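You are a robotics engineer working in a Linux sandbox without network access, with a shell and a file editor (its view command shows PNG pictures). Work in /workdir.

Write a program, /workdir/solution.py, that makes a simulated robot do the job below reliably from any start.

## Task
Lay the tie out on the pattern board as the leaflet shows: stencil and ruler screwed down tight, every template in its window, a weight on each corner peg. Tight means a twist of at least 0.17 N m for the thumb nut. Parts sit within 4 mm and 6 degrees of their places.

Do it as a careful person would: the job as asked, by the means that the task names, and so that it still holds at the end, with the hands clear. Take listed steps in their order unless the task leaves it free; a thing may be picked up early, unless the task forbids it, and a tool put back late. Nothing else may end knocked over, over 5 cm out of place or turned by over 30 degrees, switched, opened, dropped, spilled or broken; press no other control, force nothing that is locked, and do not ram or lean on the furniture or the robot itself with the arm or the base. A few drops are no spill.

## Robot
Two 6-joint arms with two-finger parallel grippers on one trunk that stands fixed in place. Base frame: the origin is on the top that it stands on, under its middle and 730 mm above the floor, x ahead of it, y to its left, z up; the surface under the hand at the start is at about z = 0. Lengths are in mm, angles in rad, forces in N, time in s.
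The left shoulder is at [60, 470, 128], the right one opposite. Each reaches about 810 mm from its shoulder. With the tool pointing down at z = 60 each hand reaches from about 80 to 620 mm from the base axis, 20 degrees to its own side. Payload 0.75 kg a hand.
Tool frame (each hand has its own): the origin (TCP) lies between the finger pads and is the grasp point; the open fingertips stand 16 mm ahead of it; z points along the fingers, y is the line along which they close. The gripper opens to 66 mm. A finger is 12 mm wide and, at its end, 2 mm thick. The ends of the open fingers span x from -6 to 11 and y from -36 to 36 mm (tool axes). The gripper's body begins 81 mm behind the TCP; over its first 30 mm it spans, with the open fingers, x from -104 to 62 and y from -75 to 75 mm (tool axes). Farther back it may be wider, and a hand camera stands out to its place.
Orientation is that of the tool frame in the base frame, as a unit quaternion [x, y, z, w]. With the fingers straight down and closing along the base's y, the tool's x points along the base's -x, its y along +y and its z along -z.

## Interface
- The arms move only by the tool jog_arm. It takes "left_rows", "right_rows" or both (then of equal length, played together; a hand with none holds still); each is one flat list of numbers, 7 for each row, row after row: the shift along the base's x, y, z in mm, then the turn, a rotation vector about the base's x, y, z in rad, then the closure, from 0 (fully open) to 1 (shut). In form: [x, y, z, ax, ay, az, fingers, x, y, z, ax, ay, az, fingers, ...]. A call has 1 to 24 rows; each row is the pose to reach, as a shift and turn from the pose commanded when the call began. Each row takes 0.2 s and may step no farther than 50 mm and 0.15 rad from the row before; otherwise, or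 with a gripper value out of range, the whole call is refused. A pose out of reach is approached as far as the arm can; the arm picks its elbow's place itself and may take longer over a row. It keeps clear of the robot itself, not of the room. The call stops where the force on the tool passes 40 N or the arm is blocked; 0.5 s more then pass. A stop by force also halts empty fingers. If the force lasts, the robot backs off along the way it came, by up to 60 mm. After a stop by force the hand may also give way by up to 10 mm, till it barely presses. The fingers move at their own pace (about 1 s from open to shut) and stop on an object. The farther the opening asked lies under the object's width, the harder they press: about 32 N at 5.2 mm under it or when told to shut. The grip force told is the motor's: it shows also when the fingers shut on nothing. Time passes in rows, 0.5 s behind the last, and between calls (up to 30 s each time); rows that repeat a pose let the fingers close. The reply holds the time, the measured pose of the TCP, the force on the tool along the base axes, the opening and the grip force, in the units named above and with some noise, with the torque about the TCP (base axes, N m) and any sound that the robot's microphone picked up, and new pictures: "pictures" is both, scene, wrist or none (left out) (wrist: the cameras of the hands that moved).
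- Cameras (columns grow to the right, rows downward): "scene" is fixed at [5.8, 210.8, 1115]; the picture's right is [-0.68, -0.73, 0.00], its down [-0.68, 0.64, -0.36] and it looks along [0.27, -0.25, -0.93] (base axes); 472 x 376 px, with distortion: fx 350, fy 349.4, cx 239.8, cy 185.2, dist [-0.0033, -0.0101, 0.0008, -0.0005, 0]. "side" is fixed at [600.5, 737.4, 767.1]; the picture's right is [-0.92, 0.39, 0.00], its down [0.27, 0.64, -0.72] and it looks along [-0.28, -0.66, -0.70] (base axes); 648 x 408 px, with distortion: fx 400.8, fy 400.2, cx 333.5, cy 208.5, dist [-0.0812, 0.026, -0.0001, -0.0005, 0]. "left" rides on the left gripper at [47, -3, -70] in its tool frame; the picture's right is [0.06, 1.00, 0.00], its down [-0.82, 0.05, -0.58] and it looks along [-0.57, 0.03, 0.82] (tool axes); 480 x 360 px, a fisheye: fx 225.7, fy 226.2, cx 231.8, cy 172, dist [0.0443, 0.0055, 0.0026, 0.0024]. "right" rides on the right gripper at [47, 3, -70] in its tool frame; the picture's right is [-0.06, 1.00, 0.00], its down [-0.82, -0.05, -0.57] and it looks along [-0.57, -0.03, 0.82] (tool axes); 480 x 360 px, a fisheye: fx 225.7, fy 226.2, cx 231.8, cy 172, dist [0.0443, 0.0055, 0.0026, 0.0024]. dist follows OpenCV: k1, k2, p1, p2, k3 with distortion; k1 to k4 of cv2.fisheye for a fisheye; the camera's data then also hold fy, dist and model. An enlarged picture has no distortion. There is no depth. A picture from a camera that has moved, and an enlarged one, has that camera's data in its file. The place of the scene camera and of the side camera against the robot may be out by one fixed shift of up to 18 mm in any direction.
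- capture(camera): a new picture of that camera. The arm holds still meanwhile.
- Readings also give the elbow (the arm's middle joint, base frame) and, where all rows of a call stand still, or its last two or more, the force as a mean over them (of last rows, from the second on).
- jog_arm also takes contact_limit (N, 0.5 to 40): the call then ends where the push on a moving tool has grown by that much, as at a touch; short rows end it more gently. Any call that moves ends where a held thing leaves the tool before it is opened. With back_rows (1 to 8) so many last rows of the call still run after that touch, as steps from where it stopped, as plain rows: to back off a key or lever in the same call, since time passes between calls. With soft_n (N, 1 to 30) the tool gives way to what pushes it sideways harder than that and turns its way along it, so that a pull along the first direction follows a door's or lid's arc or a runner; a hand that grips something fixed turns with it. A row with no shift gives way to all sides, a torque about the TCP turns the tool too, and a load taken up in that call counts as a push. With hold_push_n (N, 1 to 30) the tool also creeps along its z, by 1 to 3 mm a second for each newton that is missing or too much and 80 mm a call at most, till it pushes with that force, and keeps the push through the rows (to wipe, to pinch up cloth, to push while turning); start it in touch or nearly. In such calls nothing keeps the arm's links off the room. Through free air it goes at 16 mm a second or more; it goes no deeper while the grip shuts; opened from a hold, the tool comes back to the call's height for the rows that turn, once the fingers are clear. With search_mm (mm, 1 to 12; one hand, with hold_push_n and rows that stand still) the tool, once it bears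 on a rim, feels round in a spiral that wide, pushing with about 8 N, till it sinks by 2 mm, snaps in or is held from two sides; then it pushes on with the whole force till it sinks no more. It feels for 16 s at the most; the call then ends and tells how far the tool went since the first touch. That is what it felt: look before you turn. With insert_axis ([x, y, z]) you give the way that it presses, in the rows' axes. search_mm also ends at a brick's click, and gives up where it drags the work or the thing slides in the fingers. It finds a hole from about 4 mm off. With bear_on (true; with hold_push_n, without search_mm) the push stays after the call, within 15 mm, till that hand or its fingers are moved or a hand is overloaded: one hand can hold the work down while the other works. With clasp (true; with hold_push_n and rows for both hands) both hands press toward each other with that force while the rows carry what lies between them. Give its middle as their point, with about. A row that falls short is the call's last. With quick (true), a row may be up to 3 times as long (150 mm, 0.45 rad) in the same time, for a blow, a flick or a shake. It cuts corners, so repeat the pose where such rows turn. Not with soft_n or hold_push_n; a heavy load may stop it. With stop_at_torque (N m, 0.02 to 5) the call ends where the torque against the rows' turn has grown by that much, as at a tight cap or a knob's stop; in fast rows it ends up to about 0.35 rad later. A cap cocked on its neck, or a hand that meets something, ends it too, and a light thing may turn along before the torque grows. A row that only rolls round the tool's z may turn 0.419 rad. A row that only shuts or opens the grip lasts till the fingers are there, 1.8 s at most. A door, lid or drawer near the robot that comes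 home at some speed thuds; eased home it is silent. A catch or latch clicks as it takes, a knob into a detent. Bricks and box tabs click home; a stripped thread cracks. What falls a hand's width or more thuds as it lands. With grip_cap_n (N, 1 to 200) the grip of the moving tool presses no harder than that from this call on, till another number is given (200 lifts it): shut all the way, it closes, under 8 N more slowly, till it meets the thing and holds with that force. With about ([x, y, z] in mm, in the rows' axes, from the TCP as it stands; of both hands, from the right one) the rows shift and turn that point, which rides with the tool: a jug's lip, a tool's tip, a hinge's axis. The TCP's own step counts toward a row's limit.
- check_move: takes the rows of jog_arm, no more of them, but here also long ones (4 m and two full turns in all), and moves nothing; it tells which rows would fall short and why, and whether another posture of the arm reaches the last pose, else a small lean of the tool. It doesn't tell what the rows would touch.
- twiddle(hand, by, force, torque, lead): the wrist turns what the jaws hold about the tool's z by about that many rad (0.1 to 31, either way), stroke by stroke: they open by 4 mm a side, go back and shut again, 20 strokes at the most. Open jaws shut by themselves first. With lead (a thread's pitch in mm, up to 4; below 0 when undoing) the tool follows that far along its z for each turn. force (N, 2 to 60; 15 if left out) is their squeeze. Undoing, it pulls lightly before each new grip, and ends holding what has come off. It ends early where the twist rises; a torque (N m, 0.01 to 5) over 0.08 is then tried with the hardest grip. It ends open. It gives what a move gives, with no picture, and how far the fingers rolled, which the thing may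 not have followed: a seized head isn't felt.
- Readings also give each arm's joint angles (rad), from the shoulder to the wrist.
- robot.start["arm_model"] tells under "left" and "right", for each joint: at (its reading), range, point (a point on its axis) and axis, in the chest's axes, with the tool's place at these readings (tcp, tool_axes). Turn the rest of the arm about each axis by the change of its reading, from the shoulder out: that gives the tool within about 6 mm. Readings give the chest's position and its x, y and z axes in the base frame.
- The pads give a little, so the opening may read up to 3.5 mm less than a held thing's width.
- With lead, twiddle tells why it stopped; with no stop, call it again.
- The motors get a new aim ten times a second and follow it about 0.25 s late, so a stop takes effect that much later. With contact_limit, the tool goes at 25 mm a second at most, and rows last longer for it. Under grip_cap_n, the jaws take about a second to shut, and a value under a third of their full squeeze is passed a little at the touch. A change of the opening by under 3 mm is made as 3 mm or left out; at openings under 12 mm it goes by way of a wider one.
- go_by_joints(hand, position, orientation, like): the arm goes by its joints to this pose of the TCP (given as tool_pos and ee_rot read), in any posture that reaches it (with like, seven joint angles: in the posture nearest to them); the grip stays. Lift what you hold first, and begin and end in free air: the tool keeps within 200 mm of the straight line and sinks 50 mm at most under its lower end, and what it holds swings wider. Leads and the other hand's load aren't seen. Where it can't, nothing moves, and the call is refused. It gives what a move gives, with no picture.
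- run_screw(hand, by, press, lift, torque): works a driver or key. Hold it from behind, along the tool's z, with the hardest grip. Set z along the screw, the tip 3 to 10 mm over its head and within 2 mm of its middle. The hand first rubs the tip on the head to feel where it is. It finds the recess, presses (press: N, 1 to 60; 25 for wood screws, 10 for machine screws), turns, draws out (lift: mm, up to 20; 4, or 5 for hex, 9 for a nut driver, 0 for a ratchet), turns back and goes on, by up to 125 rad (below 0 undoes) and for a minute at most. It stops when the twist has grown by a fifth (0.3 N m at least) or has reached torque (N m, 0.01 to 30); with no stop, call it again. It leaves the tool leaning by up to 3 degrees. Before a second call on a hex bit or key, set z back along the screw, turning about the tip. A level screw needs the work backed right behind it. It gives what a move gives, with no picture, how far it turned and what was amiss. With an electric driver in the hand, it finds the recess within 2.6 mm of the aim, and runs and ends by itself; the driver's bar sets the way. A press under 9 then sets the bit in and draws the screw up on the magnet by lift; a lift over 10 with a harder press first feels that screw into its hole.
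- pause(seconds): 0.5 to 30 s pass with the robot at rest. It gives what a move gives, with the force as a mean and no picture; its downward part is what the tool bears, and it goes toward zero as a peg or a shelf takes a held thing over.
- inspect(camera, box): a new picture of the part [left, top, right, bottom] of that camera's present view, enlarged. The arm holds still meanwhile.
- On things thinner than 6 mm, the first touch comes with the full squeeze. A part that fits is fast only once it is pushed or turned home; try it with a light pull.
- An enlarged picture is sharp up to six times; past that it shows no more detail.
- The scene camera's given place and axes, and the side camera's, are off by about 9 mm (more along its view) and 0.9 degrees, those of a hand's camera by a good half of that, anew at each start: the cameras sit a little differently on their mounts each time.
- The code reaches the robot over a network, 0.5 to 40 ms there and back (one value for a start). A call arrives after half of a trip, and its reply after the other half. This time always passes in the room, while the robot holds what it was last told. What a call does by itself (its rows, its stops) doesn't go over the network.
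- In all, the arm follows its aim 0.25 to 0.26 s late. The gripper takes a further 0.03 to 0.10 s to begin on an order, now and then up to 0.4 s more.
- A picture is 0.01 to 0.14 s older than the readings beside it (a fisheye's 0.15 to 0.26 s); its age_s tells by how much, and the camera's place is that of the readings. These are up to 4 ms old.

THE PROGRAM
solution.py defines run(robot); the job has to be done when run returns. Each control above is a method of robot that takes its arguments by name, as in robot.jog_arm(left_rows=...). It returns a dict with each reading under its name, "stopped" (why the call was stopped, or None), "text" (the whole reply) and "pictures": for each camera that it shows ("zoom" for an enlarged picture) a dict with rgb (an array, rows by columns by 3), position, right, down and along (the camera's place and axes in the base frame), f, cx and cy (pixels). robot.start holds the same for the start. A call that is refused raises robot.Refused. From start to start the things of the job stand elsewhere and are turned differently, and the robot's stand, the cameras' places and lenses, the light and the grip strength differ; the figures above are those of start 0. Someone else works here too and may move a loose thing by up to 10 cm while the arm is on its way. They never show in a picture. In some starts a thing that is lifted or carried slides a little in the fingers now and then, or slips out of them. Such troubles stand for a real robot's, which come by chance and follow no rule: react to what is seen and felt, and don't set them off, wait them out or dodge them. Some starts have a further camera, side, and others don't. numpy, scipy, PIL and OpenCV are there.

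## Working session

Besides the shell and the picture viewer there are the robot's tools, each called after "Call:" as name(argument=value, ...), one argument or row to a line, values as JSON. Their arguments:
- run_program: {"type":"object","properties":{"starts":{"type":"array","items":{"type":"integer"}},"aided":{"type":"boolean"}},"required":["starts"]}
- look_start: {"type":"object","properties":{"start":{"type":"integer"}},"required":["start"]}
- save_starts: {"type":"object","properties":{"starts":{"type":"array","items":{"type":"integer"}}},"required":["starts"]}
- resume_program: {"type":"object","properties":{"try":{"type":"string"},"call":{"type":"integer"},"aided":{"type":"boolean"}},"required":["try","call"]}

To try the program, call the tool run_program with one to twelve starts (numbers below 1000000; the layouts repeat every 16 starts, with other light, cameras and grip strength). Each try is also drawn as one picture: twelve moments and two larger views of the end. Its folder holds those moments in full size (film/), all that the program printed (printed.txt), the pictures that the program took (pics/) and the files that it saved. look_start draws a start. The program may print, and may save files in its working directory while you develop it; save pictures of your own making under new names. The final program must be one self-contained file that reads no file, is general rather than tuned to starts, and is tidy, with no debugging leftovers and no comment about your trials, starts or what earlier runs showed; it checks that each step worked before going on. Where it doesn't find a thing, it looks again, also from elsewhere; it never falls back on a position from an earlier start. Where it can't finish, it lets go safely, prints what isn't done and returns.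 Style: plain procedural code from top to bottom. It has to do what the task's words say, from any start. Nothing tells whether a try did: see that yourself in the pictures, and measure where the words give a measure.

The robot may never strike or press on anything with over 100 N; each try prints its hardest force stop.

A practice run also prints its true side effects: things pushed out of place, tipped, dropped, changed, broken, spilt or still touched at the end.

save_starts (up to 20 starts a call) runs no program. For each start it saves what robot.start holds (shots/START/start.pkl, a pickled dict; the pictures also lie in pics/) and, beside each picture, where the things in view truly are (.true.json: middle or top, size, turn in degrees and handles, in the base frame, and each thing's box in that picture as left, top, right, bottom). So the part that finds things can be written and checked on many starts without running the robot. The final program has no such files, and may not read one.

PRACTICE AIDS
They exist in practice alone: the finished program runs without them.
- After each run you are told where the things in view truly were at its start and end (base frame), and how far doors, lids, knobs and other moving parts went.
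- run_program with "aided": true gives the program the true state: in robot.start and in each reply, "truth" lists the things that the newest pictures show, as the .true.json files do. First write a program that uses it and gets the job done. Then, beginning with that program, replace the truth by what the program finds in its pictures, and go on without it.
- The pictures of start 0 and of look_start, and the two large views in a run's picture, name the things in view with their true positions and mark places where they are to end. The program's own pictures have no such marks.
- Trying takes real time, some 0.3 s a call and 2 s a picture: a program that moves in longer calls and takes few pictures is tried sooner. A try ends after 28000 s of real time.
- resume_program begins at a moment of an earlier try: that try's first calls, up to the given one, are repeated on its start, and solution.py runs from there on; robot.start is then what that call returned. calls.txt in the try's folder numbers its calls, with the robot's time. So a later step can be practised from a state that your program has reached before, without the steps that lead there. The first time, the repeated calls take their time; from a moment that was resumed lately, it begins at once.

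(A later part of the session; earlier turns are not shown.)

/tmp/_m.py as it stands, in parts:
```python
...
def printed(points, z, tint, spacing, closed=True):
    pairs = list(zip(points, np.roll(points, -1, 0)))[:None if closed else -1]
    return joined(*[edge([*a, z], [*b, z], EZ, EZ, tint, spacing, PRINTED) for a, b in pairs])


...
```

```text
[882] sighted 0.8 501 [-0.04  0.02 -0.64] [ 0.08  0.17 -0.02]
[882] verify teal True 0.27 0.98 103 0.27 [-0.14 -0.05  0.39] [-0.21 -0.46 -0.58] TRUE z 37 tilt 0
[884] sighted 0.8 512 [-0.03  0.09 -0.51] [ 0.09  0.2  -0.02]
[884] verify pink True 0.31 1.0 128 0.31 [ 0.92 -0.31  1.34] [ 0.15 -0.17 -0.09] TRUE z 37 tilt 0
[887] sighted 0.88 477 [ 0.27 -1.07 -1.36] [ 0.07 -0.16  0.05]
[887] verify weight True 0.49 0.9 95 0.49 [-0.72  0.32  1.  ] [-0.14  0.03  0.3 ] TRUE z 28 tilt 0
[890] sighted 0.88 496 [-0.06  1.15 -0.53] [ 0.    0.13 -0.23]
[890] verify weight True 0.49 0.77 80 0.49 [-0.94 -0.46  0.76] [0.25 0.11 0.03] TRUE z 28 tilt 0
[895] sighted 0.86 538 [ 0.46 -0.48 -0.8 ] [0.15 0.26 0.3 ]
[895] verify orange True 0.38 1.0 159 0.38 [ 0.06 -0.49  0.66] [ 0.12 -0.53 -0.1 ] TRUE z 37 tilt 0
[897] sighted 0.85 540 [-0.16 -0.14 -0.9 ] [0.16 0.28 0.02]
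[897] verify purple True 0.33 0.85 154 0.33 [ 0.17 -0.43 -0.22] [ 0.06 -0.14 -0.3 ] TRUE z 37 tilt 0
[900] sighted 0.74 309 [-0.65 -0.83 -1.55] [ 0.01  0.05 -0.06]
[900] verify weight True 0.63 0.86 84 0.63 [-0.67 -0.32  1.  ] [-0.03  0.13  0.12] TRUE z 28 tilt 0
[903] sighted 0.85 484 [ 1.19  0.03 -0.32] [0.1  0.19 0.14]
[903] verify weight True 0.52 0.78 78 0.52 [-0.61  0.64  0.43] [-0.37 -0.3  -0.03] TRUE z 28 tilt 0
The tie is laid out.

start 6: the program ran to its end; ended at 1725 s after 1230 calls; force stops 0; side effects: none; picture: runs/025_start6/film.png
truly, at the start (base frame, mm): pattern board middle [395.0, -10.0, 28.0], turned -90.0 degrees; tie stencil middle [343.0, 310.0, 21.0], turned -177.0 degrees; guide ruler middle [230.0, -10.0, 20.0], turned -90.0 degrees; knot template middle [328.0, -376.0, 21.0], turned -136.0 degrees; upper blade template middle [466.0, -243.0, 21.0], turned 68.0 degrees; middle blade template middle [328.0, -462.0, 17.0], turned -69.0 degrees; lower blade template middle [310.0, -260.0, 21.0], turned -100.0 degrees; tip template middle [462.0, -420.0, 21.0], turned -43.0 degrees; collar template middle [474.0, -335.0, 21.0], turned -110.0 degrees; collar template middle [391.0, -265.0, 21.0], turned -75.0 degrees; pattern weight middle [228.0, 175.0, 20.0], turned -90.0 degrees; pattern weight middle [228.0, -195.0, 20.0], turned -90.0 degrees; pattern weight middle [228.0, -285.0, 20.0], turned -90.0 degrees; pattern weight middle [228.0, -375.0, 20.0], turned -90.0 degrees; thumb nut middle [58.0, 298.0, 8.0], turned 59.0 degrees; thumb nut middle [83.0, 167.0, 8.0], turned 137.0 degrees
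truly, at the end (base frame, mm): pattern board middle [391.0, -9.0, 28.0], turned -90.0 degrees; tie stencil middle [391.0, -10.0, 37.0], turned -91.0 degrees; guide ruler middle [328.0, -10.0, 31.0], turned 89.0 degrees; knot template middle [414.0, 71.0, 37.0], turned -90.0 degrees; upper blade template middle [415.0, 29.0, 37.0], turned -90.0 degrees; middle blade template middle [416.0, -9.0, 37.0], turned -90.0 degrees; lower blade template middle [414.0, -48.0, 37.0], turned -90.0 degrees; tip template middle [412.0, -83.0, 37.0], turned -91.0 degrees; collar template middle [377.0, 71.0, 37.0], turned -91.0 degrees; collar template middle [451.0, 70.0, 37.0], turned -90.0 degrees; pattern weight middle [468.0, 147.0, 28.0], turned -92.0 degrees; pattern weight middle [466.0, -168.0, 28.0], turned -70.0 degrees; pattern weight middle [316.0, 150.0, 28.0], turned -162.0 degrees; pattern weight middle [316.0, -167.0, 28.0], turned -42.0 degrees; thumb nut middle [328.0, -104.0, 41.0], turned -148.0 degrees; thumb nut middle [329.0, 86.0, 41.0], turned 83.0 degrees
1] locate weight 0.74 93 0.54 [ 237.34 -373.5    18.84] [1.65 0.99 1.79] 0.56
[1173] at grip [0.42 0.05 0.09 0.2 ]
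[1174] closed 48.3 [0.41 0.27 0.02 0.12]
[1180] hold 0.84 107 0.52 [-0.2   0.4   0.54] [-0.7  -0.04 -0.23]
[1180] sighted 0.85 495 [-0.1  -0.84 -0.37] [0.03 0.04 0.07]
[1181] tap 0 1 [ 1.44  0.63 16.55] [-0.32  0.25 -0.08]
[1182]     press [ 0.07  0.24 11.72] [-1.4, -1.9, -0.7]
[1183]     press [ 0.32 -0.37  8.98] [-1.9, -0.4, -0.5]
[1184] down 2.98 [1.51 0.18 4.49]
[1185] down -2 [0.94 0.01 0.76]
[1191] sighted 0.83 496 [ 0.33 -0.09  0.01] [ 0.1  -0.02 -0.06]
[1191] verify weight True 0.51 0.88 75 0.51 [1.16 0.41 0.26] [-0.33 -0.2   0.3 ] TRUE z 28 tilt 0
[1197] sighted 0.81 507 [-0.94  0.53 -0.69] [ 0.03 -0.14 -0.08]
[1197] verify blue True 0.27 0.84 131 0.27 [ 0.9  -0.5   0.95] [-0.27 -0.22  0.16] TRUE z 37 tilt 0
[1199] sighted 0.82 514 [ 0.   -0.53 -0.32] [ 0.05 -0.15  0.04]
[1199] verify red True 0.34 0.85 127 0.34 [ 0.67 -0.21  0.95] [-0.44 -0.53  0.08] TRUE z 37 tilt 0
[1201] sighted 0.81 502 [ 0.04  0.55 -0.3 ] [-0.02 -0.14 -0.06]
[1201] verify teal True 0.34 0.68 93 0.34 [ 0.57 -0.34  0.89] [-0.32 -0.43  0.13] TRUE z 37 tilt 0
[1203] sighted 0.8 501 [-0.   -0.04 -0.41] [-0.01 -0.13 -0.01]
[1203] verify pink True 0.34 1.0 112 0.34 [-0.09 -0.64  1.14] [-0.19 -0.1  -0.08] TRUE z 37 tilt 0
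[1206] sighted 0.75 362 [ 0.18 -0.22 -0.7 ] [-0.12  0.06  0.16]
[1206] verify weight True 0.51 0.9 94 0.51 [ 0.97 -0.24  1.05] [-0.42 -0.46 -0.57] TRUE z 28 tilt 0
[1209] sighted 0.84 471 [-0.01  1.74 -0.43] [ 0.06  0.08 -0.29]
[1209] verify weight True 0.58 0.79 78 0.58 [-0.8   0.33  0.68] [ 0.22  0.13 -0.13] TRUE z 28 tilt 0
[1214] sighted 0.88 542 [ 0.59 -1.24 -0.69] [-0.01 -0.06  0.32]
[1214] verify orange True 0.4 0.99 160 0.4 [ 0.18 -0.8   0.38] [ 0.12 -0.32 -0.2 ] TRUE z 37 tilt 0
[1216] sighted 0.87 558 [-0.19 -0.35 -0.69] [ 0.02 -0.06  0.01]
[1216] verify purple True 0.36 0.95 158 0.36 [-0.14 -0.85  0.04] [ 0.15  0.04 -0.19] TRUE z 37 tilt 0
[1219] sighted 0.83 520 [-0.8  -0.76 -0.84] [ 0.07 -0.04 -0.07]
[1219] verify yellow True 0.39 0.96 165 0.39 [ 0.91 -1.39  0.6 ] [ 0.27 -0.21  0.  ] TRUE z 37 tilt 0
[1222] sighted 0.79 350 [ 1.59 -0.48 -0.88] [-0.15  0.2   0.19]
[1222] verify weight True 0.55 0.75 71 0.55 [0.85 1.05 0.05] [-0.19  0.35  0.37] TRUE z 28 tilt 0
[1225] sighted 0.84 483 [-0.02  0.96  0.2 ] [ 0.04  0.03 -0.12]
[1225] verify weight True 0.45 0.73 66 0.45 [1.44 1.09 0.15] [-0.45 -0.13  0.27] TRUE z 28 tilt 0
The tie is laid out.

start 7: the program ran to its end; ended at 1304 s after 947 calls; force stops 0; side effects: none; picture: runs/025_start7/film.png
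truly, at the start (base frame, mm): pattern board middle [395.0, 40.0, 28.0], turned -90.0 degrees; tie stencil middle [385.0, 412.0, 21.0], turned 14.0 degrees; guide ruler middle [230.0, 40.0, 20.0], turned -90.0 degrees; knot template middle [391.0, -287.0, 21.0], turned -70.0 degrees; upper blade template middle [469.0, -212.0, 21.0], turned -105.0 degrees; middle blade template middle [327.0, -411.0, 18.0], turned 121.0 degrees; lower blade template middle [311.0, -233.0, 21.0], turned -153.0 degrees; tip template middle [441.0, -369.0, 21.0], turned -85.0 degrees; collar template middle [488.0, -277.0, 21.0], turned 95.0 degrees; collar template middle [391.0, -215.0, 21.0], turned -75.0 degrees; pattern weight middle [228.0, 225.0, 20.0], turned -90.0 degrees; pattern weight middle [228.0, -145.0, 20.0], turned -90.0 degrees; pattern weight middle [228.0, -235.0, 20.0], turned -90.0 degrees; pattern weight middle [228.0, -325.0, 20.0], turned -90.0 degrees; thumb nut middle [120.0, 219.0, 8.0], turned 52.0 degrees; thumb nut middle [170.0, 353.0, 12.0], turned 85.0 degrees
truly, at the end (base frame, mm): pattern board middle [394.0, 41.0, 28.0], turned -90.0 degrees; tie stencil middle [394.0, 41.0, 37.0], turned -90.0 degrees; guide ruler middle [331.0, 40.0, 31.0], turned 90.0 degrees; knot template middle [415.0, 124.0, 37.0], turned -90.0 degrees; upper blade template middle [417.0, 82.0, 37.0], turned -90.0 degrees; middle blade template middle [418.0, 43.0, 37.0], turned -91.0 degrees; lower blade template middle [417.0, 3.0, 37.0], turned -90.0 degrees; tip template middle [415.0, -32.0, 37.0], turned -90.0 degrees; collar template middle [379.0, 122.0, 37.0], turned -90.0 degrees; collar template middle [452.0, 122.0, 37.0], turned -90.0 degrees; pattern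 weight middle [470.0, 198.0, 28.0], turned -124.0 degrees; pattern weight middle [469.0, -119.0, 28.0], turned -58.0 degrees; pattern weight middle [320.0, 199.0, 28.0], turned 159.0 degrees; pattern weight middle [320.0, -117.0, 28.0], turned -57.0 degrees; thumb nut middle [332.0, 136.0, 41.0], turned 53.0 degrees; thumb nut middle [331.0, -54.0, 41.0], turned -142.0 degrees
e weight 0.84 102 0.62 [ 223.03 -327.82   15.54] [-1.75 -0.13 -0.58] 0.93
[889] at grip [1.2  1.18 0.16 0.55]
[890] closed 48.5 [0.98 1.38 0.06 0.55]
[896] hold 0.8 103 0.52 [ 0.25  0.42 -0.09] [-0.45 -0.63  0.13]
[896] sighted 0.83 488 [ 0.4  -1.08 -0.52] [ 0.12 -0.09  0.32]
[897] tap 0 1 [ 0.01  1.72 16.16] [-0.37 -0.01  0.05]
[898]     press [-0.34  1.32 12.83] [-0.6, -0.8, 0.3]
[899]     press [-0.37  1.27 10.38] [-0.7, -1.5, 0.4]
[900]     press [0.15 1.48 8.67] [-0.2, 0.8, 1.2]
[901] down 2.67 [1.03 0.52 3.06]
[902] down -2 [1.04 0.83 1.97]
[908] sighted 0.82 490 [ 0.16 -0.53 -0.43] [ 0.04 -0.12  0.02]
[908] verify weight True 0.48 0.85 74 0.48 [1.15 1.37 0.58] [-0.37 -0.34  0.25] TRUE z 28 tilt 0
[914] sighted 0.79 478 [ 1.04  1.31 -0.11] [ 0.07 -0.42 -0.18]
[914] verify blue True 0.29 1.0 98 0.29 [0.96 1.31 0.71] [-0.58 -0.23 -0.26] TRUE z 37 tilt 0
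[916] sighted 0.83 510 [-0.5  -1.26  0.1 ] [ 0.08 -0.33 -0.14]
[916] verify red True 0.36 0.76 131 0.36 [0.04 1.06 0.67] [-0.56 -0.34 -0.04] TRUE z 37 tilt 0
[918] sighted 0.82 505 [0.02 0.   0.03] [ 0.06 -0.34  0.  ]
[918] verify yellow True 0.31 0.97 158 0.31 [1.01 0.17 1.01] [-0.36 -0.29 -0.29] TRUE z 37 tilt 0
[920] sighted 0.81 503 [ 0.02 -0.06  0.32] [ 0.05 -0.34 -0.01]
[920] verify teal True 0.44 0.98 105 0.44 [0.1  0.9  1.01] [-0.1  -0.61 -0.4 ] TRUE z 37 tilt 0
[922] sighted 0.82 506 [ 0.03 -0.14 -0.04] [ 0.06 -0.34 -0.  ]
[922] verify pink False 0.23 0.92 113 0.33 [ 0.47 -0.04  1.96] [-2.48  2.69  0.03] TRUE z 37 tilt 0
[925] sighted 0.85 561 [ 0.46  1.15 -0.72] [-0.14 -0.31 -0.11]
[925] verify pink True 0.24 0.98 115 0.24 [ 0.69 -0.36  0.71] [-0.14 -0.36  0.79] TRUE z 37 tilt 0
[928] sighted 0.78 354 [ 0.41 -0.06  0.35] [ 0.03 -0.16 -0.01]
[928] verify weight True 0.49 0.75 80 0.49 [ 0.51 -0.91  0.66] [ 0.08 -0.15  0.29] TRUE z 28 tilt 0
[931] sighted 0.83 460 [-1.12  0.94 -0.53] [ 0.05 -0.03 -0.01]
[931] verify weight True 0.37 0.7 72 0.37 [ 1.44 -1.28  0.47] [-0.22 -0.37  0.35] TRUE z 28 tilt 0
[936] sighted 0.82 523 [ 1.58 -0.69  0.41] [ 0.06 -0.37  0.33]
[936] verify orange True 0.35 0.79 131 0.35 [ 0.33  0.05 -0.5 ] [-0.1   0.33  0.03] TRUE z 37 tilt 0
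[939] sighted 0.58 262 [-0.84 -1.34 -0.22] [0.02 0.   0.12]
[939] verify weight True 0.65 0.86 83 0.65 [-0.13 -0.49  0.62] [-0.12  0.03  0.35] TRUE z 28 tilt 0
[942] sighted 0.79 461 [ 0.17 -0.38 -0.28] [ 0.03 -0.06 -0.04]
[942] verify weight True 0.41 0.72 73 0.41 [1.24 2.02 0.27] [-0.37 -0.24  0.31] TRUE z 28 tilt 0
The tie is laid out.

start 8: the program ran to its end; ended at 1409 s after 980 calls; force stops 0; side effects: none; picture: runs/025_start8/film.png
truly, at the start (base frame, mm): pattern board middle [403.0, -11.0, 28.0], turned -90.0 degrees; tie stencil middle [455.0, 364.0, 21.0], turned -27.0 degrees; guide ruler middle [238.0, -11.0, 20.0], turned -90.0 degrees; knot template middle [398.0, -338.0, 21.0], turned -70.0 degrees; upper blade template middle [476.0, -263.0, 21.0], turned -105.0 degrees; middle blade template middle [343.0, -418.0, 21.0], turned 110.0 degrees; lower blade template middle [317.0, -261.0, 21.0], turned -100.0 degrees; tip template middle [503.0, -464.0, 18.0], turned -113.0 degrees; collar template middle [482.0, -336.0, 21.0], turned -110.0 degrees; collar template middle [398.0, -250.0, 21.0], turned -52.0 degrees; pattern weight middle [236.0, 174.0, 20.0], turned -90.0 degrees; pattern weight middle [235.0, -196.0, 20.0], turned -90.0 degrees; pattern weight middle [235.0, -286.0, 20.0], turned -90.0 degrees; pattern weight middle [235.0, -376.0, 20.0], turned -90.0 degrees; thumb nut middle [228.0, 419.0, 17.0], turned -22.0 degrees; thumb nut middle [140.0, 124.0, 8.0], turned 47.0 degrees
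truly, at the end (base frame, mm): pattern board middle [407.0, -17.0, 28.0], turned -92.0 degrees; tie stencil middle [408.0, -18.0, 37.0], turned -92.0 degrees; guide ruler middle [345.0, -16.0, 31.0], turned 88.0 degrees; knot template middle [432.0, 64.0, 37.0], turned -92.0 degrees; upper blade template middle [433.0, 22.0, 37.0], turned -92.0 degrees; middle blade template middle [432.0, -16.0, 37.0], turned -92.0 degrees; lower blade template middle [430.0, -56.0, 37.0], turned -92.0 degrees; tip template middle [427.0, -92.0, 37.0], turned -92.0 degrees; collar template middle [396.0, 64.0, 37.0], turned -91.0 degrees; collar template middle [470.0, 61.0, 37.0], turned -92.0 degrees; pattern weight middle [487.0, 139.0, 28.0], turned -106.0 degrees; pattern weight middle [478.0, -178.0, 28.0], turned -79.0 degrees; pattern weight middle [337.0, 144.0, 28.0], turned -153.0 degrees; pattern weight middle [329.0, -173.0, 28.0], turned -63.0 degrees; thumb nut middle [342.0, -110.0, 41.0], turned 20.0 degrees; thumb nut middle [347.0, 79.0, 41.0], turned -2.0 degrees
 0.3  0.11 0.24]
[921] closed 48.2 [0.75 0.32 0.15 0.1 ]
[927] hold 0.85 108 0.56 [ 0.23  0.39 -0.56] [-0.12 -0.44  0.02]
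[927] sighted 0.75 449 [-0.21 -0.98 -0.01] [-0.09  0.2   0.05]
[928] tap 0 1 [ 0.75  0.16 14.43] [ 0.28 -0.06  0.11]
[929]     press [ 0.45  0.34 11.96] [-1.9, -0.7, 2.4]
[930]     press [-0.49  0.43  9.23] [-1.8, -0.3, 0.1]
[931] down 3.23 [0.43 0.65 3.53]
[932] down -2 [0.61 1.76 0.82]
[938] sighted 0.8 484 [1.11 0.84 0.29] [-0.02 -0.08 -0.02]
[938] verify weight True 0.38 0.77 70 0.38 [-0.17  0.7   0.48] [-0.42 -0.08  0.08] TRUE z 28 tilt 0
[944] sighted 0.82 498 [ 0.86 -0.52  0.12] [ 0.07  0.15 -0.06]
[944] verify blue True 0.27 1.0 109 0.27 [0.72 1.03 0.58] [-0.31 -0.61  0.08] TRUE z 37 tilt 0
[946] sighted 0.8 494 [-0.06  0.35  0.14] [0.06 0.12 0.  ]
[946] verify red True 0.23 0.6 110 0.23 [-0.35  0.38  1.  ] [-0.36 -0.66 -0.27] TRUE z 37 tilt 0
[948] sighted 0.8 488 [-0.02 -0.14  0.03] [ 0.05  0.14 -0.01]
[948] verify teal True 0.35 0.95 116 0.35 [1.37 0.05 0.67] [-0.74 -0.03 -0.59] TRUE z 37 tilt 0
[950] sighted 0.81 499 [-0.03  0.05  0.2 ] [ 0.02  0.12 -0.  ]
[950] verify pink True 0.3 1.0 111 0.3 [0.56 0.72 1.2 ] [-0.12  0.06  0.08] TRUE z 37 tilt 0
[953] sighted 0.72 340 [-1.42  0.38 -1.12] [ 0.05 -0.1   0.07]
[953] verify weight False 0.39 0.9 94 0.53 [0.11 1.51 3.73] [-4.56 -0.84  0.82] TRUE z 28 tilt 0
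[956] sighted 0.88 149 [-0.41  0.9  -0.25] [0.06 0.12 0.14]
[956] verify weight True 0.57 0.89 85 0.57 [0.25 1.14 1.02] [ 0.25 -0.1   0.11] TRUE z 28 tilt 0
[959] sighted 0.82 447 [ 0.43  0.52 -0.36] [-0.01  0.05 -0.29]
[959] verify weight True 0.46 0.74 75 0.46 [0.33 1.12 0.3 ] [ 0.32 -0.01  0.07] TRUE z 28 tilt 0
[964] sighted 0.83 514 [ 1.6   0.07 -0.2 ] [0.18 0.04 0.16]
[964] verify orange True 0.32 1.0 136 0.32 [-0.28 -0.73  0.88] [ 0.15 -0.64 -0.08] TRUE z 37 tilt 0
[966] sighted 0.86 537 [-0.31 -0.37 -0.37] [0.13 0.11 0.  ]
[966] verify purple True 0.28 0.89 106 0.28 [-0.69 -0.35  0.14] [ 0.25 -0.55  0.12] TRUE z 37 tilt 0
[969] sighted 0.84 506 [1.23 0.58 0.1 ] [ 0.09 -0.05  0.07]
[969] verify yellow True 0.32 0.74 143 0.32 [0.34 0.82 0.87] [ 0.28 -0.52 -0.12] TRUE z 37 tilt 0
[972] sighted 0.6 242 [-2.41  1.32 -0.82] [-0.01 -0.08 -0.31]
[972] verify weight True 0.45 0.77 76 0.45 [ 0.6  -1.51  1.22] [ 0.14 -0.21 -0.44] TRUE z 28 tilt 0
[975] sighted 0.77 443 [ 0.05 -3.52 -0.58] [-0.07  0.05  0.28]
[975] verify weight True 0.39 0.76 72 0.39 [-0.08  1.37  0.37] [ 0.14 -0.3   0.12] TRUE z 28 tilt 0
The tie is laid out.

start 9: the program ran to its end; ended at 1508 s after 1083 calls; force stops 0; side effects: none; picture: runs/025_start9/film.png
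truly, at the start (base frame, mm): pattern board middle [398.0, 12.0, 28.0], turned -90.0 degrees; tie stencil middle [382.0, 405.0, 21.0], turned 54.0 degrees; guide ruler middle [233.0, 11.0, 20.0], turned -90.0 degrees; knot template middle [372.0, -317.0, 21.0], turned 5.0 degrees; upper blade template middle [474.0, -240.0, 21.0], turned -105.0 degrees; middle blade template middle [371.0, -416.0, 21.0], turned 144.0 degrees; lower blade template middle [315.0, -239.0, 21.0], turned -100.0 degrees; tip template middle [504.0, -406.0, 21.0], turned 27.0 degrees; collar template middle [480.0, -313.0, 21.0], turned -110.0 degrees; collar template middle [407.0, -231.0, 21.0], turned -25.0 degrees; pattern weight middle [230.0, 196.0, 20.0], turned -90.0 degrees; pattern weight middle [233.0, -174.0, 20.0], turned -90.0 degrees; pattern weight middle [233.0, -264.0, 20.0], turned -90.0 degrees; pattern weight middle [234.0, -354.0, 20.0], turned -90.0 degrees; thumb nut middle [147.0, 328.0, 8.0], turned 40.0 degrees; thumb nut middle [187.0, 413.0, 17.0], turned -58.0 degrees
truly, at the end (base frame, mm): pattern board middle [398.0, 12.0, 28.0], turned -90.0 degrees; tie stencil middle [399.0, 13.0, 37.0], turned -90.0 degrees; guide ruler middle [335.0, 11.0, 31.0], turned 90.0 degrees; knot template middle [421.0, 94.0, 37.0], turned -90.0 degrees; upper blade template middle [422.0, 52.0, 37.0], turned -90.0 degrees; middle blade template middle [423.0, 15.0, 37.0], turned -90.0 degrees; lower blade template middle [423.0, -25.0, 37.0], turned -90.0 degrees; tip template middle [421.0, -60.0, 37.0], turned -90.0 degrees; collar template middle [383.0, 94.0, 37.0], turned -90.0 degrees; collar template middle [457.0, 94.0, 37.0], turned -90.0 degrees; pattern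 weight middle [472.0, 170.0, 28.0], turned -132.0 degrees; pattern weight middle [474.0, -146.0, 28.0], turned -59.0 degrees; pattern weight middle [323.0, 170.0, 28.0], turned -146.0 degrees; pattern weight middle [325.0, -147.0, 28.0], turned -66.0 degrees; thumb nut middle [335.0, 106.0, 41.0], turned -34.0 degrees; thumb nut middle [336.0, -84.0, 41.0], turned -39.0 degrees
se 50 0.0
[1024] locate weight 0.76 93 0.57 [ 229.62 -353.12   16.3 ] [-1.67  0.18  0.12] 0.59
[1026] at grip [0.36 0.12 0.11 0.16]
[1027] closed 48.4 [0.26 0.76 0.11 0.18]
[1033] hold 0.75 97 0.48 [ 0.24  0.43 -0.69] [ 0.08 -0.28  0.05]
[1033] sighted 0.8 470 [ 1.37 -1.82  0.21] [-0.08 -0.15 -0.  ]
[1034] tap 0 1 [ 1.2   0.   15.25] [-0.31  0.11 -0.04]
[1035]     press [ 0.69 -0.7  12.04] [-2.9, -2.1, 1.2]
[1036]     press [-0.31 -0.52  8.92] [-2.5, -2.2, -0.6]
[1037] down 2.92 [0.16 0.07 6.1 ]
[1038] down -2 [ 0.25 -0.35  1.37]
[1044] sighted 0.8 479 [-0.42  0.03  0.18] [-0.03 -0.05  0.11]
[1044] verify weight True 0.51 0.94 85 0.51 [ 0.72 -0.25  0.21] [-0.61 -0.1  -0.16] TRUE z 28 tilt 0
[1050] sighted 0.8 499 [ 0.37  0.75 -0.19] [-0.05  0.    0.09]
[1050] verify blue True 0.25 0.82 105 0.25 [ 0.85 -0.11  0.54] [-0.25 -0.14 -0.62] TRUE z 37 tilt 0
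[1052] sighted 0.8 495 [-0.09 -0.02 -0.13] [-0.07  0.01  0.02]
[1052] verify red True 0.35 0.94 135 0.35 [ 0.89 -0.41  1.21] [-0.27 -0.55 -0.03] TRUE z 37 tilt 0
[1054] sighted 0.8 495 [ 0.01 -0.21  0.06] [-0.06 -0.01 -0.02]
[1054] verify yellow True 0.35 0.95 134 0.35 [1.06 0.07 0.74] [-0.46 -0.08 -0.09] TRUE z 37 tilt 0
[1056] sighted 0.79 484 [ 0.02 -0.04  0.08] [-0.08 -0.03 -0.02]
[1056] verify teal True 0.34 0.86 128 0.34 [0.09 0.72 0.73] [-0.39 -0.5  -0.28] TRUE z 37 tilt 0
[1058] sighted 0.79 496 [0.04 0.21 0.08] [-0.11 -0.05 -0.03]
[1058] verify pink True 0.31 1.0 93 0.31 [0.31 0.61 1.17] [-0.11  0.22 -0.08] TRUE z 37 tilt 0
[1062] sighted 0.72 329 [-1.07  0.79 -0.82] [-0.02 -0.03 -0.06]
[1062] verify weight True 0.49 0.75 77 0.49 [ 0.34 -0.75  0.95] [-0.01 -0.08  0.38] TRUE z 28 tilt 0
[1065] sighted 0.87 483 [ 0.45  0.54 -0.14] [-0.07  0.03 -0.11]
[1065] verify weight True 0.5 0.74 75 0.5 [ 0.57 -0.88  0.49] [ 0.16 -0.2  -0.05] TRUE z 28 tilt 0
[1070] sighted 0.8 502 [ 1.49 -0.71  0.18] [-0.08 -0.06  0.21]
[1070] verify orange True 0.33 0.99 143 0.33 [ 0.16 -0.47  0.78] [ 0.11 -0.39 -0.02] TRUE z 37 tilt 0
[1072] sighted 0.84 531 [-0.21 -0.14  0.07] [-0.08 -0.02  0.01]
[1072] verify purple True 0.3 0.82 130 0.3 [-0.01 -0.53 -0.01] [ 0.2  -0.4  -0.14] TRUE z 37 tilt 0
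[1075] sighted 0.71 347 [-0.24 -0.18 -0.01] [0.09 0.12 0.03]
[1075] verify weight True 0.6 0.84 85 0.6 [-0.83  0.14  1.  ] [0.01 0.07 0.08] TRUE z 28 tilt 0
[1078] sighted 0.8 460 [-0.28 -1.3  -0.17] [-0.04  0.04  0.04]
[1078] verify weight True 0.46 0.78 78 0.46 [0.68 0.48 0.42] [-0.09 -0.2   0.42] TRUE z 28 tilt 0
The tie is laid out.

start 10: the program ran to its end; ended at 1338 s after 948 calls; force stops 0; side effects: none; picture: runs/025_start10/film.png
truly, at the start (base frame, mm): pattern board middle [394.0, -14.0, 28.0], turned -91.0 degrees; tie stencil middle [397.0, 383.0, 21.0], turned -61.0 degrees; guide ruler middle [230.0, -11.0, 20.0], turned -91.0 degrees; knot template middle [490.0, -450.0, 21.0], turned 152.0 degrees; upper blade template middle [465.0, -267.0, 21.0], turned -106.0 degrees; middle blade template middle [319.0, -392.0, 21.0], turned -28.0 degrees; lower blade template middle [306.0, -263.0, 21.0], turned -101.0 degrees; tip template middle [412.0, -436.0, 21.0], turned 150.0 degrees; collar template middle [470.0, -340.0, 21.0], turned -111.0 degrees; collar template middle [401.0, -278.0, 21.0], turned 74.0 degrees; pattern weight middle [230.0, 174.0, 20.0], turned -91.0 degrees; pattern weight middle [225.0, -196.0, 20.0], turned -91.0 degrees; pattern weight middle [224.0, -286.0, 20.0], turned -91.0 degrees; pattern weight middle [223.0, -376.0, 20.0], turned -91.0 degrees; thumb nut middle [190.0, 240.0, 17.0], turned -63.0 degrees; thumb nut middle [122.0, 196.0, 8.0], turned -87.0 degrees
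truly, at the end (base frame, mm): pattern board middle [393.0, -13.0, 28.0], turned -91.0 degrees; tie stencil middle [394.0, -14.0, 37.0], turned -91.0 degrees; guide ruler middle [330.0, -12.0, 31.0], turned 89.0 degrees; knot template middle [416.0, 68.0, 37.0], turned -91.0 degrees; upper blade template middle [417.0, 26.0, 37.0], turned -91.0 degrees; middle blade template middle [417.0, -11.0, 37.0], turned -91.0 degrees; lower blade template middle [416.0, -51.0, 37.0], turned -91.0 degrees; tip template middle [414.0, -87.0, 37.0], turned -91.0 degrees; collar template middle [380.0, 67.0, 37.0], turned -91.0 degrees; collar template middle [453.0, 66.0, 37.0], turned -91.0 degrees; pattern weight middle [470.0, 143.0, 28.0], turned -147.0 degrees; pattern weight middle [466.0, -171.0, 28.0], turned -84.0 degrees; pattern weight middle [320.0, 145.0, 28.0], turned 151.0 degrees; pattern weight middle [317.0, -170.0, 28.0], turned -51.0 degrees; thumb nut middle [331.0, 83.0, 41.0], turned -65.0 degrees; thumb nut middle [329.0, -107.0, 41.0], turned -18.0 degrees
L weight right 0.0 False 50 0.0
[889] locate weight 0.81 99 0.62 [ 231.82 -374.21   18.25] [-0.31  0.77  1.49] 1.04
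[891] at grip [1.13 0.44 0.06 0.22]
[892] closed 48.4 [0.76 0.01 0.17 0.12]
[898] hold 0.9 111 0.62 [-0.47  0.4   0.24] [-0.31 -0.09  0.13]
[898] sighted 0.84 522 [ 0.52  1.02 -1.25] [-0.15  0.31  0.07]
[899] tap 0 1 [ 1.54  0.09 14.72] [-0.4  -0.01  0.01]
[900]     press [ 0.78 -0.06 12.38] [-0.6, -0.9, 0.4]
[901]     press [ 0.53 -0.13 10.05] [-0.8, 0.2, 0.5]
[902]     press [-0.23 -0.9   5.66] [-1.0, -0.5, 0.2]
[903] down -2 [0.49 0.05 1.38]
[909] sighted 0.85 531 [ 0.27 -0.37 -0.29] [-0.04  0.13  0.  ]
[909] verify weight True 0.5 0.82 73 0.5 [ 0.54 -0.04  0.55] [-0.66 -0.03 -0.46] TRUE z 28 tilt 0
[914] sighted 0.8 489 [-0.2  -1.43 -0.84] [0.1  0.05 0.12]
[914] verify blue True 0.27 1.0 111 0.27 [0.78 1.29 0.46] [-0.4  -0.38 -0.11] TRUE z 37 tilt 0
[916] sighted 0.8 487 [-0.6   0.66 -0.87] [ 0.09  0.1  -0.01]
[916] verify red True 0.28 0.65 118 0.28 [0.2  0.6  0.85] [-0.59 -0.42 -0.06] TRUE z 37 tilt 0
[918] sighted 0.79 486 [-0.02 -0.05 -0.89] [ 0.11  0.07 -0.  ]
[918] verify teal True 0.35 0.72 112 0.35 [0.63 0.29 0.5 ] [-0.34 -0.32 -0.2 ] TRUE z 37 tilt 0
[920] sighted 0.8 500 [ 0.01  0.16 -0.87] [ 0.09  0.1  -0.02]
[920] verify pink True 0.31 1.0 106 0.31 [1.18 0.7  1.  ] [-0.17  0.35 -0.17] TRUE z 37 tilt 0
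[924] sighted 0.7 323 [ 0.42  0.23 -1.27] [0.02 0.11 0.01]
[924] verify weight True 0.48 0.82 84 0.48 [ 0.87 -0.09  0.39] [-0.13 -0.25 -0.47] TRUE z 28 tilt 0
[927] sighted 0.82 450 [ 0.02  1.46 -0.59] [ 0.01  0.16 -0.39]
[927] verify weight True 0.52 0.84 84 0.52 [ 0.14 -0.51  0.55] [-0.01  0.07 -0.22] TRUE z 28 tilt 0
[932] sighted 0.81 510 [ 1.29 -0.59 -1.05] [0.17 0.23 0.39]
[932] verify orange True 0.36 0.92 142 0.36 [ 0.29 -0.64  0.87] [ 0.11 -0.42 -0.14] TRUE z 37 tilt 0
[934] sighted 0.84 544 [-0.09 -0.09 -1.1 ] [0.18 0.23 0.03]
[934] verify purple True 0.33 0.88 152 0.33 [ 0.43 -0.36 -0.12] [ 0.12 -0.09 -0.4 ] TRUE z 37 tilt 0
[937] sighted 0.78 481 [-0.69 -1.01 -0.92] [ 0.22  0.15 -0.04]
[937] verify yellow True 0.38 0.96 159 0.38 [0.46 0.67 0.58] [ 0.1  -0.31 -0.1 ] TRUE z 37 tilt 0
[940] sighted 0.71 233 [ 0.47  2.63 -2.16] [-0.12 -0.21 -0.09]
[940] verify weight True 0.52 0.82 84 0.52 [ 0.75 -0.24  0.81] [ 0.33  0.05 -0.18] TRUE z 28 tilt 0
[943] sighted 0.79 458 [ 0.8  -2.09 -0.75] [-0.07  0.17 -0.  ]
[943] verify weight True 0.5 0.83 80 0.5 [0.48 0.49 0.47] [-0.11 -0.3   0.13] TRUE z 28 tilt 0
The tie is laid out.

start 11: the program ran to its end; ended at 1266 s after 929 calls; force stops 0; side effects: none; picture: runs/025_start11/film.png
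truly, at the start (base frame, mm): pattern board middle [398.0, -8.0, 28.0], turned -90.0 degrees; tie stencil middle [374.0, 386.0, 21.0], turned 96.0 degrees; guide ruler middle [233.0, -8.0, 20.0], turned -90.0 degrees; knot template middle [394.0, -335.0, 21.0], turned -70.0 degrees; upper blade template middle [474.0, -235.0, 21.0], turned -91.0 degrees; middle blade template middle [358.0, -433.0, 21.0], turned 69.0 degrees; lower blade template middle [314.0, -258.0, 21.0], turned -100.0 degrees; tip template middle [505.0, -323.0, 21.0], turned -170.0 degrees; collar template middle [305.0, -334.0, 21.0], turned -116.0 degrees; collar template middle [418.0, -237.0, 21.0], turned -14.0 degrees; pattern weight middle [231.0, 177.0, 20.0], turned -90.0 degrees; pattern weight middle [232.0, -193.0, 20.0], turned -90.0 degrees; pattern weight middle [232.0, -283.0, 20.0], turned -90.0 degrees; pattern weight middle [232.0, -373.0, 20.0], turned -90.0 degrees; thumb nut middle [136.0, 263.0, 8.0], turned -135.0 degrees; thumb nut middle [85.0, 151.0, 8.0], turned 125.0 degrees
truly, at the end (base frame, mm): pattern board middle [397.0, -9.0, 28.0], turned -90.0 degrees; tie stencil middle [397.0, -8.0, 37.0], turned -90.0 degrees; guide ruler middle [333.0, -10.0, 31.0], turned -90.0 degrees; knot template middle [419.0, 74.0, 37.0], turned -90.0 degrees; upper blade template middle [420.0, 31.0, 37.0], turned -90.0 degrees; middle blade template middle [420.0, -7.0, 37.0], turned -91.0 degrees; lower blade template middle [420.0, -46.0, 37.0], turned -90.0 degrees; tip template middle [418.0, -81.0, 37.0], turned -90.0 degrees; collar template middle [382.0, 73.0, 37.0], turned -90.0 degrees; collar template middle [456.0, 72.0, 37.0], turned -90.0 degrees;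 pattern weight middle [472.0, 149.0, 28.0], turned -133.0 degrees; pattern weight middle [471.0, -166.0, 28.0], turned -63.0 degrees; pattern weight middle [322.0, 148.0, 28.0], turned 179.0 degrees; pattern weight middle [322.0, -166.0, 28.0], turned -64.0 degrees; thumb nut middle [334.0, -104.0, 41.0], turned -70.0 degrees; thumb nut middle [334.0, 86.0, 41.0], turned 106.0 degrees
 p14 865
[865] INSTALL weight right 0.0 False 50 0.0
[871] locate weight 0.74 99 0.51 [ 231.53 -372.47   16.24] [-0.33  1.23  0.23] 0.53
[873] at grip [1.3  0.19 0.17 0.32]
[874] closed 48.2 [1.19 0.49 0.17 0.31]
[880] hold 0.76 97 0.45 [ 0.88  0.42 -0.46] [-0.2  -0.19  0.09]
[880] sighted 0.84 496 [ 0.85 -2.52 -0.59] [-0.11 -0.27  0.24]
[881] tap 0 1 [ 1.26  0.67 15.42] [-0.23 -0.06 -0.02]
[882]     press [ 0.59 -0.05 11.26] [-1.2, -2.0, 0.3]
[883]     press [-0.19 -0.24  7.8 ] [-2.7, -2.5, 0.0]
[884] down 1.8 [0.21 0.91 3.33]
[885] down -2 [0.96 1.81 1.61]
[891] sighted 0.81 479 [ 0.12 -0.21  0.14] [-0.   -0.26  0.13]
[891] verify weight True 0.42 0.85 81 0.42 [ 1.    2.11 -0.02] [-0.16 -0.29  0.02] TRUE z 28 tilt 0
[896] sighted 0.75 463 [1.66 0.25 0.7 ] [ 0.06 -0.13 -0.01]
[896] verify blue True 0.27 0.99 124 0.27 [0.98 1.09 0.58] [-0.14 -0.15  0.07] TRUE z 37 tilt 0
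[898] sighted 0.77 479 [-0.64  0.98  0.74] [ 0.07 -0.09 -0.  ]
[898] verify red True 0.3 0.98 127 0.3 [0.88 0.52 0.53] [-0.32 -0.25 -0.2 ] TRUE z 37 tilt 0
[900] sighted 0.76 466 [-0.07 -0.16  0.79] [ 0.1  -0.1   0.04]
[900] verify teal True 0.39 0.73 81 0.39 [-1.69  1.37  0.26] [-0.08  0.07 -0.27] TRUE z 37 tilt 0
[902] sighted 0.75 456 [-0.09 -0.08  0.48] [ 0.11 -0.18  0.03]
[902] verify pink True 0.32 1.0 98 0.32 [0.89 1.18 0.89] [-0.27 -0.18 -0.28] TRUE z 37 tilt 0
[905] sighted 0.72 253 [0.54 0.9  0.32] [-0.05  0.04 -0.24]
[905] verify weight True 0.41 0.82 80 0.41 [ 0.84 -0.83  0.45] [0.22 0.11 0.03] TRUE z 28 tilt 0
[908] sighted 0.79 437 [-0.94  0.68 -0.27] [-0.03 -0.01 -0.15]
[908] verify weight True 0.36 0.69 70 0.36 [ 1.57 -2.2   0.31] [-0.11 -0.26  0.11] TRUE z 28 tilt 0
[913] sighted 0.8 503 [ 1.36 -0.4   0.95] [-0.08 -0.28  0.21]
[913] verify orange True 0.34 0.97 151 0.34 [ 0.53 -0.58  0.53] [ 0.15 -0.29  0.01] TRUE z 37 tilt 0
[915] sighted 0.84 543 [-0.39 -0.49  0.8 ] [-0.11 -0.24  0.02]
[915] verify purple True 0.34 0.69 136 0.34 [ 0.09 -0.61  0.03] [0.32 0.17 0.11] TRUE z 37 tilt 0
[918] sighted 0.83 503 [0.52 0.55 0.91] [-0.2  -0.16 -0.11]
[918] verify yellow True 0.4 1.0 164 0.4 [ 0.7  -1.58  0.21] [ 0.31 -0.26 -0.63] TRUE z 37 tilt 0
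[921] sighted 0.74 410 [-0.08 -1.26  0.39] [0.04 0.16 0.28]
[921] verify weight True 0.55 0.83 83 0.55 [-0.21  1.13  0.77] [-0.01  0.08 -0.  ] TRUE z 28 tilt 0
[924] sighted 0.8 474 [-0.24 -0.06  0.2 ] [-0.03 -0.2  -0.25]
[924] verify weight True 0.38 0.78 83 0.38 [1.25 1.79 0.28] [-0.28  0.18  0.1 ] TRUE z 28 tilt 0
The tie is laid out.

start 12: the program ran to its end; ended at 1217 s after 865 calls; force stops 0; side effects: none; picture: runs/025_start12/film.png
truly, at the start (base frame, mm): pattern board middle [402.0, -1.0, 28.0], turned -90.0 degrees; tie stencil middle [497.0, 316.0, 21.0], turned -3.0 degrees; guide ruler middle [237.0, 0.0, 20.0], turned -90.0 degrees; knot template middle [496.0, -453.0, 18.0], turned 5.0 degrees; upper blade template middle [474.0, -254.0, 21.0], turned -105.0 degrees; middle blade template middle [314.0, -398.0, 21.0], turned -80.0 degrees; lower blade template middle [315.0, -251.0, 21.0], turned -100.0 degrees; tip template middle [409.0, -429.0, 21.0], turned 46.0 degrees; collar template middle [479.0, -327.0, 21.0], turned -110.0 degrees; collar template middle [408.0, -320.0, 21.0], turned -127.0 degrees; pattern weight middle [236.0, 185.0, 20.0], turned -90.0 degrees; pattern weight middle [233.0, -185.0, 20.0], turned -90.0 degrees; pattern weight middle [233.0, -275.0, 20.0], turned -90.0 degrees; pattern weight middle [232.0, -365.0, 20.0], turned -90.0 degrees; thumb nut middle [162.0, 304.0, 8.0], turned 138.0 degrees; thumb nut middle [55.0, 298.0, 8.0], turned 167.0 degrees
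truly, at the end (base frame, mm): pattern board middle [400.0, 0.0, 28.0], turned -91.0 degrees; tie stencil middle [400.0, 0.0, 37.0], turned -91.0 degrees; guide ruler middle [337.0, 1.0, 31.0], turned 89.0 degrees; knot template middle [423.0, 81.0, 37.0], turned -91.0 degrees; upper blade template middle [424.0, 38.0, 37.0], turned -91.0 degrees; middle blade template middle [424.0, 2.0, 37.0], turned -91.0 degrees; lower blade template middle [423.0, -38.0, 37.0], turned -91.0 degrees; tip template middle [420.0, -74.0, 37.0], turned -91.0 degrees; collar template middle [386.0, 80.0, 37.0], turned -91.0 degrees; collar template middle [460.0, 79.0, 37.0], turned -91.0 degrees; pattern weight middle [476.0, 158.0, 28.0], turned -124.0 degrees; pattern weight middle [472.0, -158.0, 28.0], turned -74.0 degrees; pattern weight middle [327.0, 160.0, 28.0], turned -180.0 degrees; pattern weight middle [323.0, -157.0, 28.0], turned -67.0 degrees; thumb nut middle [338.0, 96.0, 41.0], turned 116.0 degrees; thumb nut middle [335.0, -94.0, 41.0], turned -73.0 degrees
[799] INSTALL weight right 0.01 False 50 0.0
[805] locate weight 0.81 100 0.58 [ 228.54 -362.07   18.02] [-3.38  3.51  8.11] 0.71
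[807] at grip [1.14 0.01 0.15 0.04]
[808] closed 48.4 [1.62 0.33 0.44 0.28]
[814] hold 0.78 94 0.53 [ 0.07  0.38 -0.17] [-0.37 -0.42 -0.04]
[814] sighted 0.85 515 [ 1.37 -2.07 -0.49] [-0.23 -0.1   0.06]
[816] tap 0 2 [ 0.61  0.43 15.11] [ 0.02 -0.46  0.05]
[817]     press [ 0.72  0.18 12.71] [-1.2, -1.4, 0.9]
[818]     press [-0.1   0.02  9.21] [-1.3, -0.2, 0.6]
[819] down 3.21 [ 0.54 -0.07  3.63]
[820] down -2 [0.78 0.27 1.63]
[826] sighted 0.84 520 [-0.22  0.95  0.29] [-0.11 -0.11 -0.04]
[826] verify weight True 0.64 0.92 82 0.64 [ 0.73 -0.04  1.09] [-0.01  0.02  0.13] TRUE z 28 tilt 0
[832] sighted 0.8 500 [-0.13  0.86 -0.59] [-0.16 -0.06 -0.04]
[832] verify blue True 0.25 0.93 118 0.25 [ 0.9  -0.87  0.68] [-0.36 -0.47 -0.14] TRUE z 37 tilt 0
[834] sighted 0.82 505 [-0.2  -0.22 -0.29] [-0.15 -0.08  0.09]
[834] verify red True 0.3 0.76 118 0.3 [ 0.37 -0.47  0.87] [-0.29 -0.55  0.17] TRUE z 37 tilt 0
[836] sighted 0.8 496 [ 0.03  0.   -0.04] [-0.18 -0.06  0.01]
[836] verify yellow True 0.3 1.0 135 0.3 [1.07 0.26 1.07] [-0.81 -0.18 -0.21] TRUE z 37 tilt 0
[838] sighted 0.8 493 [-0.03 -0.07 -0.15] [-0.17 -0.08  0.01]
[838] verify teal True 0.28 0.9 104 0.28 [ 0.62 -0.22  0.11] [ 0.67 -0.66  0.06] TRUE z 37 tilt 0
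[840] sighted 0.81 501 [ 0.03  0.01 -0.24] [-0.17 -0.08 -0.03]
[840] verify pink True 0.32 0.94 107 0.32 [-0.08 -1.02  0.82] [-0.02  0.07  0.11] TRUE z 37 tilt 0
[844] sighted 0.74 394 [-0.89  0.95 -1.12] [-0.07  0.01  0.13]
[844] verify weight True 0.43 0.79 81 0.43 [-0.11  0.94  0.46] [0.03 0.07 0.21] TRUE z 28 tilt 0
[847] sighted 0.82 447 [0.21 0.24 0.26] [-0.31 -0.02 -0.23]
[847] verify weight True 0.44 0.78 77 0.44 [0.03 0.64 0.01] [ 0.37 -0.02 -0.08] TRUE z 28 tilt 0
[852] sighted 0.81 525 [1.4  0.55 0.48] [-0.03 -0.2   0.27]
[852] verify orange True 0.33 1.0 129 0.33 [ 0.25 -0.97  0.85] [0.08 0.08 0.23] TRUE z 37 tilt 0
[854] sighted 0.84 538 [-0.49 -0.76  0.49] [-0.09 -0.13  0.  ]
[854] verify purple True 0.38 0.97 173 0.38 [-0.3 -0.7  0.3] [ 0.22 -0.49  0.06] TRUE z 37 tilt 0
[857] sighted 0.76 287 [0.58 0.01 0.8 ] [-0.01 -0.03 -0.1 ]
[857] verify weight True 0.55 0.85 82 0.55 [-0.1   1.56  1.32] [ 0.26 -0.16 -0.04] TRUE z 28 tilt 0
[860] sighted 0.81 468 [-0.87 -2.1  -0.32] [-0.22 -0.03  0.05]
[860] verify weight True 0.52 0.82 80 0.52 [1.18 0.74 1.  ] [ 0.27 -0.21  0.33] TRUE z 28 tilt 0
The tie is laid out.
```

```bash
cd /workdir
cat > dev/st.py <<'E'
import sys,glob,re
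for d in sorted(glob.glob('/workdir/runs/%s*'%sys.argv[1]),key=lambda s:int(s.split('start')[-1])):
    t=open(d+'/printed.txt').read(); out=[]; cur=None
    for l in t.split('\n'):
        m=re.match(r'\[(\d+)\] (INSTALL|STAND UP|DROPPED|tap|locate|verify|stroke) (\S+)',l)
        if not m: continue
        if m[2]=='INSTALL': cur=[m[3][:3]+('>' if 'True' in l else ''),0]; out.append(cur)
        elif m[2]=='tap': cur[1]+=1
        elif m[2] in('STAND UP','DROPPED'): out.append([m[2][:5],0])
    print(d.split('/')[-1],' '.join(a+(str(b) if b else '') for a,b in out),'| strokes',t.count('] stroke'),'|',t.strip().split('\n')[-1][:60])
E
python3 dev/st.py 025; grep -h -i "sound\|heard\|reach\|REFUSED\|Trace" runs/025*/printed.txt | cut -c1-170 | sed 's/\[[0-9]*\]//' | sort | uniq -c | sort -rn | head -20
```

```text
025_start1 ste1 rul2 nut1 nut> nut6 blu> blu1 red> red2 ora2 pur3 yel1 tea> tea1 pin> pin2 wei1 wei1 wei> wei1 wei1 | strokes 20 | The tie is laid out.
025_start2 ste1 rul1 STAND STAND nut1 nut> nut2 blu2 red> red2 ora2 pur pur pur pur1 yel2 tea> tea2 pin2 wei1 wei1 wei> wei1 wei1 | strokes 22 | The tie is laid out.
025_start3 ste1 rul9 rul1 nut1 nut> nut1 blu1 red> red1 ora ora ora2 pur1 yel3 tea> tea1 pin2 wei1 wei1 wei> wei1 wei1 | strokes 25 | The tie is laid out.
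025_start4 ste1 rul6 rul1 nut1 nut> nut1 blu5 red> red2 ora1 pur1 yel1 tea> tea4 pin> pin6 wei1 wei1 wei> wei1 wei1 | strokes 133 | The tie is laid out.
025_start5 ste1 rul2 nut1 nut> nut4 blu1 red> red2 ora1 pur2 yel2 tea> tea2 pin1 wei1 wei1 wei> wei1 wei1 | strokes 20 | The tie is laid out.
025_start6 ste1 rul9 rul1 nut1 nut> nut1 blu> blu1 red> red1 ora1 pur1 yel2 tea> tea2 pin2 wei1 wei1 wei> wei wei wei1 wei1 | strokes 48 | The tie is laid out.
025_start7 ste1 rul1 nut1 STAND nut> nut1 blu> blu1 red> red2 ora1 pur1 yel1 tea> tea1 pin> pin3 wei1 wei1 wei> wei1 wei1 | strokes 21 | The tie is laid out.
025_start8 ste1 rul1 nut1 nut> nut1 blu1 red> red1 ora2 pur1 yel1 tea> tea tea> tea1 pin2 wei1 wei1 wei> wei1 wei1 | strokes 28 | The tie is laid out.
025_start9 ste1 rul3 rul6 rul1 nut1 nut> nut> nut1 blu2 red> red2 ora1 pur1 yel1 tea> tea2 pin> pin1 wei1 wei1 wei> wei1 wei1 | strokes 23 | The tie is laid out.
025_start10 ste1 rul1 nut1 nut> nut1 blu1 blu1 red> red DROPP red3 ora1 pur1 yel2 tea> tea2 pin2 wei1 wei1 wei> wei1 wei1 | strokes 21 | The tie is laid out.
025_start11 ste1 rul2 nut2 nut> nut1 blu1 red> red3 ora2 pur1 yel1 tea> tea1 pin2 wei1 wei DROPP wei DROPP wei1 wei> wei1 wei1 | strokes 21 | The tie is laid out.
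025_start12 ste1 rul1 nut1 nut> nut1 blu2 red> red1 ora2 pur1 yel1 tea> tea1 pin1 wei1 wei1 wei> wei1 wei1 | strokes 21 | The tie is laid out.
```

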